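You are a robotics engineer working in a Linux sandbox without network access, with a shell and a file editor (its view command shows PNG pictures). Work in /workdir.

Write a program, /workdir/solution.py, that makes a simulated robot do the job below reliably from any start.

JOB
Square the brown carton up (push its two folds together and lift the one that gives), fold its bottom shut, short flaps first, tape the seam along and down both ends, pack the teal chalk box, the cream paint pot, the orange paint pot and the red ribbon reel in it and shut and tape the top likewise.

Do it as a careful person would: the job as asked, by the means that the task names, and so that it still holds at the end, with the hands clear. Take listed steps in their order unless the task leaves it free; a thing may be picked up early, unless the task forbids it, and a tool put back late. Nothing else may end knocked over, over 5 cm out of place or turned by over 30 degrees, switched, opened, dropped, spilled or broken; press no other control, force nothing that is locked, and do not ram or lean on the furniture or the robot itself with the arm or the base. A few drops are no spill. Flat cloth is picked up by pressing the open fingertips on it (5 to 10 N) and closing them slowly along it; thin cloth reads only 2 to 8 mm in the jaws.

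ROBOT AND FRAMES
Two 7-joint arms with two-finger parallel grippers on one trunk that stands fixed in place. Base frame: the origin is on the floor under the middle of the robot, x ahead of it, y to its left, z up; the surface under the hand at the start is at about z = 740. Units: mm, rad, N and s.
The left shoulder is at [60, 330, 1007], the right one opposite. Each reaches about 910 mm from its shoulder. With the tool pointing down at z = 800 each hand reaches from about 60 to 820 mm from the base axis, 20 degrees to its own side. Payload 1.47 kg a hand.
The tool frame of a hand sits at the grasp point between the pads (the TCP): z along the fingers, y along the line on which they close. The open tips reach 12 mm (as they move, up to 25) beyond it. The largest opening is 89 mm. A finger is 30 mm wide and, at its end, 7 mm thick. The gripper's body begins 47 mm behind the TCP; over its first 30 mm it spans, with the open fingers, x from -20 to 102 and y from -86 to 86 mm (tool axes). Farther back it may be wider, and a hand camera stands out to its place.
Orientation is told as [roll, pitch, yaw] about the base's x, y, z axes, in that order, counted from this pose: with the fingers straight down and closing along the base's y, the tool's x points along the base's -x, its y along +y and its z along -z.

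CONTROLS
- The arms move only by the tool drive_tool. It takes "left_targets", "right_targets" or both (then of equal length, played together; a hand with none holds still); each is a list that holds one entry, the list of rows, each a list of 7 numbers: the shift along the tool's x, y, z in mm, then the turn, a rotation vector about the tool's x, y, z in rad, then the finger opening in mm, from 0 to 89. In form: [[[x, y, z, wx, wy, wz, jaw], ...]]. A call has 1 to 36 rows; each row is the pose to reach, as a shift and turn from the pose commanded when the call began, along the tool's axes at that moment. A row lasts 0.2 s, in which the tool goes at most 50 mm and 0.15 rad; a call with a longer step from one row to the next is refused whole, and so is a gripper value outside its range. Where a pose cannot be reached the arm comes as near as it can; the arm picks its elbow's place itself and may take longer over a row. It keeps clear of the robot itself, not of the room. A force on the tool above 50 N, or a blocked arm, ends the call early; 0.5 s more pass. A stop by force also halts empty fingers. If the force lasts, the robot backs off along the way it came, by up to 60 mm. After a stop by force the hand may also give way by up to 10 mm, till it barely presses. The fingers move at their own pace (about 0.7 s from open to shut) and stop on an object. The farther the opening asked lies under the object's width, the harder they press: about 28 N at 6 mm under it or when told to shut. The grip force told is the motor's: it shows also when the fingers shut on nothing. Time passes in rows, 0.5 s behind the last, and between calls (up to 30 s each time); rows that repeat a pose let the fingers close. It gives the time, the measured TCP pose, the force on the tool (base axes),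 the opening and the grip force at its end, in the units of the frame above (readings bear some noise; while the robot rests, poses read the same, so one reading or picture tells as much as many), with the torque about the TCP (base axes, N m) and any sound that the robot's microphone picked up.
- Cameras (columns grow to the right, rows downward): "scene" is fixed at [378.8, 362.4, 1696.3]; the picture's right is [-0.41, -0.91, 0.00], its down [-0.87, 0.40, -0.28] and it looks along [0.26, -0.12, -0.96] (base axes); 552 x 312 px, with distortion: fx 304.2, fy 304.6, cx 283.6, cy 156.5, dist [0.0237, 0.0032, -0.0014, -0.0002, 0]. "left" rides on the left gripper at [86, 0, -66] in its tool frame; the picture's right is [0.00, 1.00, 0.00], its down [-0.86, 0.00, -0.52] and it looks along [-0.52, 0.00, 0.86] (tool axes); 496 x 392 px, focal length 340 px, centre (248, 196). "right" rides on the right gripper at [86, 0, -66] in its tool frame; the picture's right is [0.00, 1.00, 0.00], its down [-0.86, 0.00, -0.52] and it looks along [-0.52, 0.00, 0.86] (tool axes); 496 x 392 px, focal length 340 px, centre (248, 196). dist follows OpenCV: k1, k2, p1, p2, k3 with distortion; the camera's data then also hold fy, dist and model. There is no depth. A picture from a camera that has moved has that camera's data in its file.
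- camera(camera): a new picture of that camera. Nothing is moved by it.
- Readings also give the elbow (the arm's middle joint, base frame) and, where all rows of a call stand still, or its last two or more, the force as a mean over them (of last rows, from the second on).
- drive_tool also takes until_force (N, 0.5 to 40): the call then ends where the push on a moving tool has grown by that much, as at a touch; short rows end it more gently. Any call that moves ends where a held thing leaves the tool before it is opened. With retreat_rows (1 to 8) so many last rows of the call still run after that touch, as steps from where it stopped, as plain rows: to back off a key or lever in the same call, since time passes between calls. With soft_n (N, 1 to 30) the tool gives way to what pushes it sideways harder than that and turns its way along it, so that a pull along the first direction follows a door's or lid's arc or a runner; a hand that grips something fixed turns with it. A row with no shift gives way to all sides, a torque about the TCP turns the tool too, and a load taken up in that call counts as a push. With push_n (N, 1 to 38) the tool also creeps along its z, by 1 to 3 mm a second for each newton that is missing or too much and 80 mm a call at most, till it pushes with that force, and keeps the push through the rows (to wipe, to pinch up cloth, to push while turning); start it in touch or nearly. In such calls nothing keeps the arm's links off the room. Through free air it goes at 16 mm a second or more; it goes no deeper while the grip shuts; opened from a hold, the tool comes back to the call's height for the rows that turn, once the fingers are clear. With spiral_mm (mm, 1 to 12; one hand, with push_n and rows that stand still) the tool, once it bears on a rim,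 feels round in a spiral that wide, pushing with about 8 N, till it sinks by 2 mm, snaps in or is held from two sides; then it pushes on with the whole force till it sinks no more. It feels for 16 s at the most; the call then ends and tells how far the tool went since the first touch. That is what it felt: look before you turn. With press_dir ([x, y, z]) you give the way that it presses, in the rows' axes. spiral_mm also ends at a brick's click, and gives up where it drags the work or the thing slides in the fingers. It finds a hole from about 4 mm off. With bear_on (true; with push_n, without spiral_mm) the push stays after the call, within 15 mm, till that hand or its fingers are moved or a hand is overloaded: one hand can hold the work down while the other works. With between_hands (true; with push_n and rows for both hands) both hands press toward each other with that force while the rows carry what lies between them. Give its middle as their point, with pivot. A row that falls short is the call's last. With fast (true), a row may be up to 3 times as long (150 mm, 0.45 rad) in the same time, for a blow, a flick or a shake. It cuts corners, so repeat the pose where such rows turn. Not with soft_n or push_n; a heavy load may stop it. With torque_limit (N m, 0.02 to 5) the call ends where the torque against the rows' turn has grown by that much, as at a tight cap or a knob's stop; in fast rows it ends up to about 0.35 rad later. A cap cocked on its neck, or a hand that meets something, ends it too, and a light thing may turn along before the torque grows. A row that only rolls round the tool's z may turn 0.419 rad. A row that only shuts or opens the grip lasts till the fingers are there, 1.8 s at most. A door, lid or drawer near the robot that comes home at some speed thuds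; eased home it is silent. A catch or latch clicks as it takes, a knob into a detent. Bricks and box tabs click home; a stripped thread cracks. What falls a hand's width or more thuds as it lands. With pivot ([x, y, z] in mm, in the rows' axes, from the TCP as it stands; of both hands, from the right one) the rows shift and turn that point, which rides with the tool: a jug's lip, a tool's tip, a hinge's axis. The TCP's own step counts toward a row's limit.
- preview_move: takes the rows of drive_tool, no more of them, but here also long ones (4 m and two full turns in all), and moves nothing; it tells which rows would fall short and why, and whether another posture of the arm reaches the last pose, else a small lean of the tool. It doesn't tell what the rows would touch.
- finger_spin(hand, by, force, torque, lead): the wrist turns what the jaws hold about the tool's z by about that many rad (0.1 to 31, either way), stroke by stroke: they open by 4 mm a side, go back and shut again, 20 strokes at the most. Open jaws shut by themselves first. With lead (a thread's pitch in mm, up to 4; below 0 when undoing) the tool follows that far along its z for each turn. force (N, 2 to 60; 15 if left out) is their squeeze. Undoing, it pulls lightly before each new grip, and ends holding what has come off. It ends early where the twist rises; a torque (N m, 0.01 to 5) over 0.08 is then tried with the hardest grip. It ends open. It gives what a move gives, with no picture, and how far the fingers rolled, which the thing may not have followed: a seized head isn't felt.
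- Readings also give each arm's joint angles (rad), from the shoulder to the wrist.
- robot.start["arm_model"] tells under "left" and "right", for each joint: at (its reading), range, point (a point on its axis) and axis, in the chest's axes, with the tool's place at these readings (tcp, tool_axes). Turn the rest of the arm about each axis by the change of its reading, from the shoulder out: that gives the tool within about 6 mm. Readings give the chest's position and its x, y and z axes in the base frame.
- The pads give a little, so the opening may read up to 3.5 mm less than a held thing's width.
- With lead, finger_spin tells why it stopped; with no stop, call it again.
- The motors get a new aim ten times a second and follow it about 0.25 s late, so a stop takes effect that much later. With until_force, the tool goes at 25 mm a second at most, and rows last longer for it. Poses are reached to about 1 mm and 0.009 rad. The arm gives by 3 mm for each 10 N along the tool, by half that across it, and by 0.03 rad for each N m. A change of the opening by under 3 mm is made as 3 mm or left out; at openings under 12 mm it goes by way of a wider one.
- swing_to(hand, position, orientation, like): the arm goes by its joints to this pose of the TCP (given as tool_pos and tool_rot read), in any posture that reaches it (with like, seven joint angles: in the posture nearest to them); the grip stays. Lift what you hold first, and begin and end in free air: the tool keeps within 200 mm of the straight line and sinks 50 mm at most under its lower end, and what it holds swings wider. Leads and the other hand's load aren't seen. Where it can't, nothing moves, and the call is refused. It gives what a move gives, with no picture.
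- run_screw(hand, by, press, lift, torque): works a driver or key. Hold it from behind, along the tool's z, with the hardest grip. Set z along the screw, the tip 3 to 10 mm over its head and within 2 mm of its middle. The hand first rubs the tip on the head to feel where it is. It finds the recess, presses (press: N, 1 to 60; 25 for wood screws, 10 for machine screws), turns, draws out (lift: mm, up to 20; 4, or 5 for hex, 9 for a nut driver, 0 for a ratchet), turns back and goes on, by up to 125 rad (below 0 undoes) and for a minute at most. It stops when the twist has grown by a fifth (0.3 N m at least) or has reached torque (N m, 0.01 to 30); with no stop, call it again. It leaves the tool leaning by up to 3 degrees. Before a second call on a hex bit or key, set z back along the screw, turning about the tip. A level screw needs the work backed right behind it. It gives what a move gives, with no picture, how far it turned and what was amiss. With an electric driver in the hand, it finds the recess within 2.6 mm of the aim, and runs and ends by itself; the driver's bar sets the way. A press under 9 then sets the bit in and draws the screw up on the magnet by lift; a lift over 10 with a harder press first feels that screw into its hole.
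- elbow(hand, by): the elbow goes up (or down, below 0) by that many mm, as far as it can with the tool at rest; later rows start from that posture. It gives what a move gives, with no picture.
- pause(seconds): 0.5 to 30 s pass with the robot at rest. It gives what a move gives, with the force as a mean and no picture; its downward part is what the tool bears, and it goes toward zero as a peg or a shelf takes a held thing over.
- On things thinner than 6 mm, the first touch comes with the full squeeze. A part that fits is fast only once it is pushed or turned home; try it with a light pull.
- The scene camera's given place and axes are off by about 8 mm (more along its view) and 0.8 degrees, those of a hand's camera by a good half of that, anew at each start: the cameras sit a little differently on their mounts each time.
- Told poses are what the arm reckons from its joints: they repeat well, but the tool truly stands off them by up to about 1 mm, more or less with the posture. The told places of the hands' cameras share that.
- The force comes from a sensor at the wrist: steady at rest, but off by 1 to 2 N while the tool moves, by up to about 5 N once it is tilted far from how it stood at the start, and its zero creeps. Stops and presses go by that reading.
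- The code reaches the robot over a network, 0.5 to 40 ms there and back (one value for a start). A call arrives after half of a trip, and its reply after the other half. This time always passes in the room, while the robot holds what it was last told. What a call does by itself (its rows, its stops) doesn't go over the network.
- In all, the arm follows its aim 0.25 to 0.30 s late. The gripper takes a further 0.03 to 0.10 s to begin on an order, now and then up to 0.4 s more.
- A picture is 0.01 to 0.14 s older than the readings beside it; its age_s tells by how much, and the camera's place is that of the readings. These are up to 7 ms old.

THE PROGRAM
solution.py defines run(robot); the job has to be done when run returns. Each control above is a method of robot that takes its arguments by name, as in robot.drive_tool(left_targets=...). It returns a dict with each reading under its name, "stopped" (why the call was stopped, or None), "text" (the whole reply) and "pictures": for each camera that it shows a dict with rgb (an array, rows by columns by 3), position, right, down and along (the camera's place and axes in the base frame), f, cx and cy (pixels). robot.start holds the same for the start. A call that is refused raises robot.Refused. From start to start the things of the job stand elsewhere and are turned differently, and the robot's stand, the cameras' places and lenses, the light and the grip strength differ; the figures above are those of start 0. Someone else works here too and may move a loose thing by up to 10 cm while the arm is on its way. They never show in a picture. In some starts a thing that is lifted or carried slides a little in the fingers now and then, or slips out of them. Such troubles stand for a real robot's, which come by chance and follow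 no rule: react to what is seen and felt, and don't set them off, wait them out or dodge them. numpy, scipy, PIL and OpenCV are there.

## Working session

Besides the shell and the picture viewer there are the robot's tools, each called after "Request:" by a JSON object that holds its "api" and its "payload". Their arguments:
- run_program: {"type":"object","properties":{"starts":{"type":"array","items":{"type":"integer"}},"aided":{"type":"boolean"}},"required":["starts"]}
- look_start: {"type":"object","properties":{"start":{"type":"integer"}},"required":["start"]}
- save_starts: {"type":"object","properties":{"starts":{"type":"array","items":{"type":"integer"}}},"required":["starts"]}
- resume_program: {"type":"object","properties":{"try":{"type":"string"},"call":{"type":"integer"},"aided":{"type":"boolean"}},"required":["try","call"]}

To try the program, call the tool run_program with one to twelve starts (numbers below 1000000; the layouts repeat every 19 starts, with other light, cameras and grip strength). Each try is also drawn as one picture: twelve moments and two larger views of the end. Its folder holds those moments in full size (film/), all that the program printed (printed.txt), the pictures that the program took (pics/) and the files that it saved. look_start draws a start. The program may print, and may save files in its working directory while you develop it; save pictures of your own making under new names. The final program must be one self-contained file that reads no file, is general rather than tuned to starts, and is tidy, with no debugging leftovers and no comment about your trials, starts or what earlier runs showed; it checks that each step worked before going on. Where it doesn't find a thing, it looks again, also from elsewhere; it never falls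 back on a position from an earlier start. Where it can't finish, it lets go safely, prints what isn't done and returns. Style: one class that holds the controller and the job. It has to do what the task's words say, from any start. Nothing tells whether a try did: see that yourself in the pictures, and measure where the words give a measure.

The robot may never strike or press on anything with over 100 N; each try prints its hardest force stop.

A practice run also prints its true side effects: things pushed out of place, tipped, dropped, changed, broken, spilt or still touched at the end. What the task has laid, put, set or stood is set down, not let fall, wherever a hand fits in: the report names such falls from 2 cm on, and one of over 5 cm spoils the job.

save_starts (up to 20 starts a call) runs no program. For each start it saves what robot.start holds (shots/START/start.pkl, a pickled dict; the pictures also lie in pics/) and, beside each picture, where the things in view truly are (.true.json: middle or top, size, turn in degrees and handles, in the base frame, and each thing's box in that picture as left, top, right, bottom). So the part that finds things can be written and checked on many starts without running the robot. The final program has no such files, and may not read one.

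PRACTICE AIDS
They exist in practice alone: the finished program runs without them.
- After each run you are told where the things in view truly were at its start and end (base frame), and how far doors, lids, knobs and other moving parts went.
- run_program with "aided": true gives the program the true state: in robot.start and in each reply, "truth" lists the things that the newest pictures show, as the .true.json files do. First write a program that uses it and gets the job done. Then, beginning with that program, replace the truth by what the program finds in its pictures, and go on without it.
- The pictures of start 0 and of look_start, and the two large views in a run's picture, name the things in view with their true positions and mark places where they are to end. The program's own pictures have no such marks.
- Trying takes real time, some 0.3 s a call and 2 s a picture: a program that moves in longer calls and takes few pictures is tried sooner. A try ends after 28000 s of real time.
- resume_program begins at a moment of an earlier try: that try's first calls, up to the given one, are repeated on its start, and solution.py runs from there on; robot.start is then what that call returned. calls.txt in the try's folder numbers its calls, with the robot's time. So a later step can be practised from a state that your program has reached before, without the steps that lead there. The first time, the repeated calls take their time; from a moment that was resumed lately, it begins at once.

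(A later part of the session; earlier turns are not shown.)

```bash
cd /workdir; cat dev/mkdev.sh; cat dev/hook.py; ls dev; ls runs | tail -30
```

```text
#!/bin/bash
# mkdev.sh 'python body of run(robot)'
cd /workdir; for f in src/*.py; do cat $f; done > solution.py; cat dev/hook.py >> solution.py
python3 - "$1" <<'P' >> solution.py
import sys
print('def run(robot):'); print('    try:')
for l in sys.argv[1].split('\n'): print('        '+l)
print('    except Exception: log(*[l for l in traceback.format_exc().split(chr(10)) if chr(94) not in l][-5:])')
P
python3 -m py_compile solution.py

import types, builtins, pickle, time, sys, traceback
np.set_printoptions(precision=1, suppress=True, linewidth=200)
def log(*a):
    with open('log.txt', 'a') as f: builtins.print(*a, file=f)
def caller():
    f = sys._getframe(2); out = []
    while f and len(out) < 2:
        n = f.f_code.co_name
        if n not in ('play', 'move', 'move_both', 'shift', 'note', 'fly', 'look', 'wrapped', 'touch', 'press', 'grip', '<listcomp>', '<genexpr>', 'roll'): out.append(n)
        f = f.f_back
    return '<'.join(out)
I = lambda v: np.round(v).astype(int)
class Dev(CartonJob):
    verbose = ()
    def __init__(s, robot):
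        s.n = 0; s.truth = {}; s.lt = []; s.np = 0
        s.keep(robot.start)
        super().__init__(robot)
        inner = robot.swing_to
        def swing_to(**k):
            q = s.joints(k['hand'])
            try: r = inner(**k)
            except robot.Refused as e: log('  #%d REFUSED' % s.n, k['hand'], I(q * 10), I(vec(*k['like']) * 10), str(e)[:90]); raise
            if np.abs(vec(*r[k['hand'] + '_joint angles']) - k['like']).max() > .15: log('  #%d SWING' % s.n, k['hand'], I(q * 10), I(vec(*k['like']) * 10), I(vec(*r[k['hand'] + '_joint angles']) * 10))
            return r
        s.robot = types.SimpleNamespace(**{n: getattr(robot, n) for n in ('start', 'drive_tool', 'camera', 'Refused', 'pause', 'elbow', 'preview_move')}, swing_to=swing_to)
    def keep(s, rep):
        s.lt = rep.get('truth') or []
        for t in s.lt: s.truth[t['name']] = t
    def note(s, rep):
        s.n += 1; s.keep(rep); who = caller()
        if rep.get('stopped') and 'as much as was asked' not in rep['stopped']: log('  #%d STOP' % s.n, who, rep['stopped'][:90])
        for l in rep['text'].split('\n'):
            if 'out of reach' in l: log('  #%d SHORT' % s.n, who, l[:5], l[l.find('row'):][:130])
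        for k in rep:
            if 'hardest' in k and rep[k] != s.__dict__.get('hard'): s.hard = rep[k]; log('  #%d >>' % s.n, who, k, rep[k], I(vec(*rep['left_elbow'])), I(vec(*rep['right_elbow'])))
        r = super().note(rep)
        if 'lay_tape' in who: s.__dict__.setdefault('rips', []).append({None: '.'}.get(rep.get('heard') or None) or ''.join(w[0] for w in rep['heard'].split(', ')) + ' '); s.q1 = max(s.__dict__.get('q1', 0), abs(s.joints('right')[0]))
        if s.side:
            m = s.wall_room(s.joints('left'))
            if m < 20: log('  #%d WALL %.0f' % (s.n, m), who, I(s.joints('left') * 10), I(s.pose('left')[0]))
        if 'set_elbow' in who: s.swings = s.__dict__.get('swings', 0) + 1
        big = max(np.linalg.norm(s.force(h)) for h in HANDS) > 32
        if big or any(v in who for v in s.verbose) or (rep.get('heard') and 'rip' not in rep['heard']):
            log('  #%d' % s.n, who[:12], 'S' if rep['stopped'] else '', *['%s%s F%s w%.0f' % (h[0], I(s.pose(h)[0]), s.force(h), s.width(h)) for h in HANDS], rep.get('heard') or '', s.cs())
        return r
    def cs(s):
        T = {t['name']: t for t in s.lt}; c = T.get('brown carton')
        a = ' '.join('%s%s=%.0f' % (n[13], {'bott': 'B', 'top ': 'T', 'wall': 'W'}[n.split(' ', 3)[3][:4]], t['now']) for n, t in sorted(T.items()) if 'now' in t and n.startswith('brown carton') and abs(t['now']) >= 1 and 'back wall' not in n and 'right wall' not in n)
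        return ('C%s y%d t%d ' % (I(c['centre']), c['yaw'], c['tilt']) if c else '') + a
    def view(s, hand):
        rep = s.robot.camera(camera=hand); s.n += 1; s.keep(rep); p = rep['pictures'][hand]
        pickle.dump((dict(p), s.lt, {k: v for k, v in s.now.items() if k.startswith(('left', 'right'))}, s.mount, s.grey), open('v_%03d%s.pkl' % (s.n, hand[0]), 'wb'))
        return s.develop(hand, p)
    def fit(s, shape, *a, **k):
        r = super().fit(shape, *a, **k); s.share = r[1]; s.last = r[0]; s.__dict__.setdefault('shares', []).append(round(float(r[1]), 2)); return r
    def belied(s, *a):
        s.bel = super().belied(*a); return s.bel
    def locate(s, *a, **k):
        s.shares = []; return super().locate(*a, **k)
    def state(s):
        pickle.dump({k: (v.__name__ if k == 'shape' and v else v) for k, v in s.__dict__.items() if k not in ('earlier', 'robot', 'now', 'lt', 'truth', 'move', 'move_both')}, open('s_%03d.pkl' % s.n, 'wb'))
def spy(name, show):
    inner = getattr(CartonJob, name)
    def wrapped(s, *a, **k):
        try: r = inner(s, *a, **k)
        except Exception as e:
            if not getattr(e, 'told', 0): log('#%d' % s.n, name, 'RAISED', repr(e), '%.2f %.2f' % (s.__dict__.get('share', 0), s.__dict__.get('bel', 0)), s.cs()); e.told = 1
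            raise
        log('#%d' % s.n, name, *show(s, r, *a)); s.state(); return r
    setattr(Dev, name, wrapped)
def thing(s, name):
    t = s.truth.get('red tape gun' if 'gun' in name else name)
    return (I(t['centre']), t.get('yaw'), t.get('tilt')) if t else None
def err(s, name):
    t = s.truth.get('red tape gun' if 'gun' in name else name); p = s.places.get(name)
    return None if t is None or p is None else '%s%s' % (name[:3], I(np.r_[p[:2] - t['centre'][:2], wrap(2 * (p[2] - t['yaw'])) / 2 if name[:3] in ('tap', 'tea') else 0]))
def seat_truth(s):
    g = [t for t in s.lt if t['name'] == 'red tape gun']
    if not g: return None
    p, R = s.pose('right'); c = R.T @ (vec(*g[0]['centre']) - p); h = R.T @ (vec(*g[0]['handles'][0]) - p); d = c - h
    ga = math.degrees(math.atan2(d[2], d[0])); RG = tool(0, ga)
    return '%.1f %s' % (ga, (-RG @ c + vec(-93.8, -17, 0) - RG @ h) / 2)
spy('survey', lambda s, r: (s.carton, s.front, s.side, s.leaflet, *[err(s, n) for n in s.places]))
spy('find_carton', lambda s, r, *a: (s.shape.__name__, s.carton, s.shares, s.cs()))
spy('place_for_blank', lambda s, r: (r,))
spy('place_for_carton', lambda s, r: (r,))
spy('take_folds', lambda s, r: (r and round((r[1] - r[0]) @ along(s.carton[2])),))
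spy('carry', lambda s, r, *a: (True, I(s.joints('left') * 10), I(s.joints('right') * 10), 'swings', s.__dict__.get('swings')))
spy('find', lambda s, r, n: (n, r, err(s, n), *((s.gun_rest, thing(s, n)) if 'gun' in n else (s.sizes[n], thing(s, n)))))
spy('take_gun', lambda s, r: (s.places['tape gun'], seat_truth(s)))
spy('measure_seat', lambda s, r: (s.seat[0], '%.1f' % math.degrees(math.atan2(s.seat[1][0, 2], -s.seat[1][2, 2])), '%.2f' % s.share, 'true', seat_truth(s), I(s.joints('right') * 10)))
spy('put_gun_back', lambda s, r: (thing(s, 'gun'),))
spy('is_taped', lambda s, r, *a: (np.round(s.shown, 2).tolist(),))
spy('check_carton', lambda s, r, *a: ('%.2f' % s.bel,))
for n in ('topple_gun', 'lay_gun_home', 'slide', 'fetch_gun'): spy(n, lambda s, r, *a: (s.gun_rest, thing(s, 'gun'), s.cs()[:20]))
spy('let_go', lambda s, r: ())
for n in ('square_up', 'stand_up', 'shut', 'tape', 'turn_over', 'pack'): spy(n, lambda s, r: ('OK',))
spy('pick', lambda s, r, n, *a: (n, s.width('left'), I(s.joints('left') * 10)))
spy('put_in', lambda s, r, n, *a: (n, thing(s, n), s.cs()))
spy('contents', lambda s, r: ({n[:3]: (len(p), *I(p.mean(0)).tolist()) for n, p in r.items()}, [(t['name'][:3], t['tilt']) for t in s.lt if t['name'] in GOODS and t['tilt'] > 3]))
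for n in ('fold_flaps', 'hold_flaps'): spy(n, lambda s, r: (s.cs(),))
spy('lay_tape', lambda s, r: (''.join(s.__dict__.pop('rips')), 'q1=%.1f' % s.__dict__.pop('q1')))
def restore(j, path):
    d = pickle.load(open(path, 'rb')); d['shape'] = globals().get(d['shape']); j.__dict__.update(d)
def resumed(robot, run, n):
    robot.start['arm_model'] = pickle.load(open('/workdir/sv/%s/start.pkl' % (int(run.split('start')[1]) % 19), 'rb'))['arm_model']
    j = Dev(robot); restore(j, '/workdir/runs/%s/s_%03d.pkl' % (run, n)); return j
def split_moves(j):
    mv, mb = j.move, j.move_both
    def move(hand, *ways, **k): return all([mv(hand, w, **k) for w in ways])
    def move_both(*pairs, **k): return all([mb(p, **k) for p in pairs])
    j.move, j.move_both = move, move_both
def drops(j, kinds):
    for kind, part in kinds:
        j.park('left'); j.take_gun()
        goal = j.roller_way(145, -55, 88, -130) if kind == 'out' else j.roller_way(40, 50, 80, -170)
        rows = j.flight('right', goal, 1000, 0.6); rows = rows[:max(2, int(len(rows) * part))]
        j.held.clear(); j.play({'right': rows}); p = j.pose('right')[0]; j.grip('right', 89); j.robot.pause(seconds=2); j.n += 1
        j.places['tape gun'] = vec(p[0], p[1], 0); log('DROP', kind, part, I(p))
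        j.fetch_gun(); j.find_carton_afresh()
def prefix(j):
    for step in (j.survey, j.square_up, j.stand_up, j.shut): j.attempt(step)
def trace(j, hand='right', n=2):
    pl = j.play
    def play(paths, **k):
        if 'until_force' in k or len(paths) > 1 or j.width(hand) > 30: return pl(paths, **k)
        rows = paths[hand]
        for i in range(0, len(rows), n):
            pl({hand: rows[i:i + n]}, **k); g = j.truth['red tape gun']; p, R = j.pose(hand)
            c = R.T @ (vec(*g['centre']) - p); h = R.T @ (vec(*g['handles'][0]) - p)
            log(i, I(p), 'h', I(h), 'c', I(c), g['tilt'], j.force(hand), j.width(hand))
            if j.width(hand) < 10: raise KeyError
        return True
    j.play = play
an.py
base.py
c1.py
col.py
e1.py
e10.py
e11.py
e12.py
e13.py
e14.py
e15.py
e16.py
e17.py
e18.py
e19.py
e2.py
e20.py
e21.py
e22.py
e23.py
e24.py
e25.py
e26.py
e27.py
e3.py
e4.py
e5.py
e6.py
e7.py
e8.py
e9.py
ed.py
hook.py
lg.sh
lgs.sh
mk.sh
mkdev.sh
mont.py
mv.sh
off.py
pk.py
shut.py
t1.py
t10.py
t11.py
t12.py
t13.py
t14.py
t15.py
t16.py
t17.py
t18.py
t19.py
t2.py
t20.py
t21.py
t22.py
t3.py
t4.py
t5.py
t6.py
t7.py
t8.py
t9.py
vis.py
061_start9
062_start1
063_start1
064_start15
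064_start16
064_start8
065_start15
066_start15
066_start16
067_start0
067_start13
067_start2
067_start3
067_start6
067_start7
068_start7
069_start1
069_start10
069_start11
069_start22
069_start26
069_start4
069_start5
069_start9
070_start12
070_start14
070_start17
070_start18
070_start8
071_start14
```

```bash
cd /workdir; cat runs/071_start14/log.txt | cut -c1-170 | tail -30; nproc
```

```text
34 [ 384 -248 1049] h [26  0 46] c [ 15 -17 139] 106 [-0.4 -0.2 -4.1] 22.0
36 [ 385 -258 1050] h [27  0 46] c [ 17 -17 139] 106 [-0.3 -0.2 -4.2] 22.0
38 [ 384 -276 1049] h [28  0 46] c [ 21 -17 139] 105 [-0.5 -0.1 -4.2] 22.0
40 [ 383 -294 1049] h [29  0 46] c [ 24 -17 139] 106 [-0.2 -0.2 -4.1] 22.0
42 [ 383 -314 1050] h [29  0 45] c [ 26 -17 138] 106 [-0.5 -0.1 -4.2] 22.0
44 [ 383 -332 1049] h [30  0 45] c [ 31 -17 138] 106 [-0.1 -0.1 -4.2] 22.0
46 [ 382 -351 1049] h [30  0 44] c [ 33 -17 137] 106 [-0.3 -0.2 -4.2] 22.0
48 [ 382 -369 1049] h [31  0 43] c [ 39 -17 137] 105 [-0.3 -0.1 -4.1] 22.0
50 [ 382 -378 1049] h [31  0 43] c [ 40 -17 136] 105 [-0.2 -0.1 -4.2] 22.0
0 [ 399 -369 1049] h [32  0 43] c [ 40 -17 137] 100 [-0.5 -0.4 -4.2] 22.0
2 [ 415 -359 1048] h [31  0 43] c [ 41 -17 136] 96 [-0.4 -0.3 -4.1] 22.0
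4 [ 432 -350 1048] h [31  0 43] c [ 41 -17 136] 92 [-0.5 -0.3 -4.1] 22.0
6 [ 448 -340 1047] h [31  0 43] c [ 38 -17 136] 88 [-0.5 -0.3 -4.2] 22.0
8 [ 464 -330 1046] h [30  0 44] c [ 33 -17 137] 86 [-0.7 -0.1 -4.5] 22.0
10 [ 480 -320 1046] h [29  1 45] c [ 25 -16 139] 86 [-0.4 -0.6 -4.2] 22.0
12 [ 497 -311 1045] h [28  0 46] c [ 20 -16 139] 84 [-0.4 -0.5 -4.1] 22.0
14 [ 513 -301 1045] h [27  0 47] c [ 13 -17 139] 84 [-0.3 -0.5 -4.4] 22.0
16 [ 529 -291 1045] h [22  1 48] c [ -7 -16 138] 89 [-0.5 -0.4 -4.2] 22.0
18 [ 546 -282 1044] h [21  0 49] c [-10 -17 137] 87 [-0.2 -0.5 -3.7] 22.0
20 [ 547 -281 1040] h [20  0 49] c [-17 -16 135] 88 [-0.5 -0.5 -4.2] 22.0
22 [ 532 -290 1034] h [19  0 49] c [-17 -16 135] 88 [-0.3 -0.6 -4.1] 22.0
24 [ 518 -298 1027] h [19  0 49] c [-17 -16 135] 88 [-0.3 -0.3 -4.1] 22.0
26 [ 504 -307 1023] h [19  0 49] c [-18 -16 136] 88 [-0.1 -0.2 -0.4] 22.0
28 [ 490 -315 1021] h [20  0 49] c [-12 -15 137] 84 [-1.6  0.2  6.6] 22.0
30 [ 474 -324 1008] h [28  2 46] c [ 16 -11 140] 72 [-0.7 -0.7  1.4] 22.4
32 [ 459 -332  998] h [30  3 45] c [ 31  -9 139] 65 [-0.3 -0.4 -0.7] 22.0
  #215 STOP lay_gun_home<run stopped in row 1 (right hand): the held thing left the tool; the commanded pose is now the
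34 [ 443 -341  990] h [   8 -198  258] c [  34 -107  263] 176 [-0.7 -0.6 -0.3] 0.0
#216 lay_gun_home RAISED KeyError() 0.22 0.02 C[450  65 864] y1 t90 bB=40 fB=46 lB=87 lW=90
    return self.play({hand: path[1:] + path[-1:] * rest}, **options)   File "solution.py", line 1945, in play     if j.width(hand) < 10: raise KeyError KeyError 
2
```

```bash
cd /workdir; cat dev/t22.py; cat dev/off.py | cut -c1-220; cat dev/ed.py; cat dev/an.py | cut -c1-200; cat dev/lg.sh
```

```text
from off import *
ims=[]
for r,n in (('070_start12',233),('070_start14',193),('070_start14',195),('070_start17',248),('070_start17',278),('070_start8',279)):
    j=job(int(r.split('start')[1])); v=load(j,f'/workdir/runs/{r}/v_{n}r.pkl'); j.gun_home=1; sh=[]
    def spy(shape,*a,**k):
        r=CartonJob.fit(j,shape,*a,**k); sh.append((round(float(r[1]),2),shape,r[0])); return r
    j.fit=spy; T=v['T']['red tape gun']; d=vec(*T['centre'])-T['handles'][0]
    print(r,n,j.spot_gun([v]),j.gun_rest,[s[0] for s in sh],T['centre'],T['yaw'],'pitch %.1f'%np.degrees(np.arcsin(d[2]/np.linalg.norm(d))),T['foot_top_z'])
    ims.append(draw(j,v,lying_gun((*T['centre'][:2],T['yaw']),-90),1))
mont(ims,3)
# offline harness
import sys,pickle,time,types,glob
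sys.path.insert(0,'/workdir/dev')
import numpy as np
np.set_printoptions(precision=1,suppress=True,linewidth=200)
src=''.join(open(f).read()+'\n\n' for f in sorted(glob.glob('/workdir/src/*.py')))
exec(compile(src,'all','exec'),globals())
open('/tmp/all.py','w').write(src)
def job(i):
    r=types.SimpleNamespace(start=pickle.load(open(f'/workdir/sv/{i}/start.pkl','rb'))); j=CartonJob(r)
    j.V={}
    for n in ('L1','R1','L2','R2','L3','R3'):
        p=pickle.load(open(f'/workdir/sv/{i}/v_{n}.pkl','rb'))[0]; j.V[n]=j.develop('left' if n[0]=='L' else 'right',p); j.V[n]['rgb']=p['rgb']
    j.T=pickle.load(open(f'/workdir/sv/{i}/truth.pkl','rb')); return j
def true_blank(T):
    loc={'front bottom flap':(0,-86),'front top flap':(0,86),'back bottom flap':(150,-86),'back top flap':(150,86),'back wall':(150,0),'left wall':(-35,0),'left bottom flap':(-35,-82),'left top flap':(-35,82)}
    P=[(loc[k],T['brown carton '+k]['centre'][:2]) for k in loc if 'brown carton '+k in T]
    a=np.array([complex(*p[0]) for p in P])-75; b=np.array([complex(*p[1]) for p in P])
    r=np.vdot(a-a.mean(),b-b.mean()); r/=abs(r); c=b.mean()-r*a.mean(); return vec(c.real,c.imag,np.degrees(np.angle(r)))
def draw(j,view,bodies,sc=2,reach=3):
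    im=cv2.resize(view['rgb'][:,:,::-1],None,fx=sc,fy=sc,interpolation=cv2.INTER_CUBIC)
    for c,m in j.outline(view,bodies):
        for p in m[:,5:7]: cv2.circle(im,tuple(np.round((p+.5)*sc-.5).astype(int).tolist()),1,(255,0,0),-1)
    for p in j.edges(view,bodies,reach)[0][:,5:7]: im[min(int((p[1]+.5)*sc),im.shape[0]-1),min(int((p[0]+.5)*sc),im.shape[1]-1)]=(0,255,0)
    return im
def mont(ims,cols):
    h=max(i.shape[0] for i in ims); w=max(i.shape[1] for i in ims); M=np.zeros((h*((len(ims)+cols-1)//cols),w*cols,3),np.uint8)
    for k,i in enumerate(ims): M[k//cols*h:k//cols*h+i.shape[0],k%cols*w:k%cols*w+i.shape[1]]=i if i.ndim==3 else i[...,None]
    cv2.imwrite('/workdir/pics/m.png',M)
def cal(i):
    import os
    j=job(i); V=j.V; f=f'/workdir/sv/{i}/cal.pkl'
    if os.path.exists(f): j.mount,j.blank=pickle.load(open(f,'rb')); return j
    a,q=j.fit(flat_blank,true_blank(j.T),(50,50,20),[V['L1'],V['R1']],(20,12,6))
    j.blank,q2=j.fit(flat_blank,a,(50,50,20),list(V.values()),(8,5,3,3),calibrate=True)
    pickle.dump((j.mount,j.blank),open(f,'wb')); return j
def load(j,f):
    p,T,rd,mount,grey=pickle.load(open(f,'rb')); j.now={**j.now,**rd}; j.mount=mount; j.grey=dict(grey); h='left' if f.endswith('l.pkl') else 'right'
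    v=j.develop(h,p); v['rgb']=p['rgb']; v['T']={t['name']:t for t in T}; return v
def room(i):
    j=job(i); r=pickle.load(open(f'/workdir/sv/{i}/room.pkl','rb'))
    j.front,j.side,j.leaflet,j.carton,j.places=r['front'],r['side'],r['leaflet'],vec(*r['blank']),r['places']; return j
I=lambda v: np.round(v).astype(int)
def sub(f,*pairs):
    s=open('/workdir/src/'+f).read()
    for a,b in pairs:
        assert s.count(a)==1,(f,a,s.count(a))
        s=s.replace(a,b)
    open('/workdir/src/'+f,'w').write(s)
def cut(f,start,end,new):
    s=open('/workdir/src/'+f).read(); i=s.index(start); k=s.index(end,i) if end else len(s)
    open('/workdir/src/'+f,'w').write(s[:i]+new+s[k:])
import sys,glob,re
runs=sorted(glob.glob('/workdir/runs/*')); last=sys.argv[1] if len(sys.argv)>1 else runs[-1].split('/')[-1][:3]
for d in [r for r in runs if r.split('/')[-1].startswith(last)]:
    out=[]; tapes=[]; mx=0; lo=1
    try: L=open(d+'/log.txt').read().split('\n')
    except OSError: L=[]
    for l in L:
        l=re.sub(r' [a-z][BT]=(90|-?[12])\b','',l); l=re.sub(r' lW=(89|90|91)| t90|array','',l); l=re.sub(' +',' ',l).replace('find_carton','fc')
        w=l.split()
        if len(w)<2: continue
        if 'RAISED' in l or not l.startswith('#'):
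            if ' snap ' in l and 'lay_tape' in l: continue
            out.append(l[:190]); continue
        k=w[1]
        if k=='check_carton': mx=max(mx,float(w[2])); continue
        if k=='is_taped': tapes.append(''.join(w[2:])); continue
        if k=='fc':
            sh=max(map(float,re.findall(r'\] \[([^\]]*)\]',l)[0].split(','))); lo=min(lo,sh)
            if 'lying' in l and 4<float(re.findall(r'\[([^\]]*)\]',l)[0].split()[3])<76: out.append(l[:70])
            elif sh<0.56: out.append(l[:150])
            continue
        if k=='measure_seat':
            if float(re.findall(r'-?[\d.]+',l.split('[')[1])[0])<-64: out.append(l[:90])
            continue
        if k=='put_in':
            if not l.count(', 0) '): out.append(l[:120])
            continue
        if k=='survey':
            e=[abs(int(x)) for m in re.findall(r'[a-z]{3}\[([^\]]*)\]',l) for x in m.split()]
            out.append(l[:l.find(')')+1]+' err %d'%max(e or [0])); continue
        if k in('find','place_for_carton','lay_tape'): out.append(l[:90])
    print('==',d.split('/')[-1],*tapes,'belied<=%.2f share>=%.2f'%(mx,lo)); print('\n'.join(out[:int(sys.argv[2]) if len(sys.argv)>2 else 25]))
    p=open(d+'/printed.txt').read().strip()
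    if p: print('PRINTED',p[-300:])
#!/bin/bash
cd /workdir; d=$(ls -d runs/* | tail -1); echo $d; cut -c1-${1:-250} $d/log.txt; tail -5 $d/printed.txt | cut -c1-250
```

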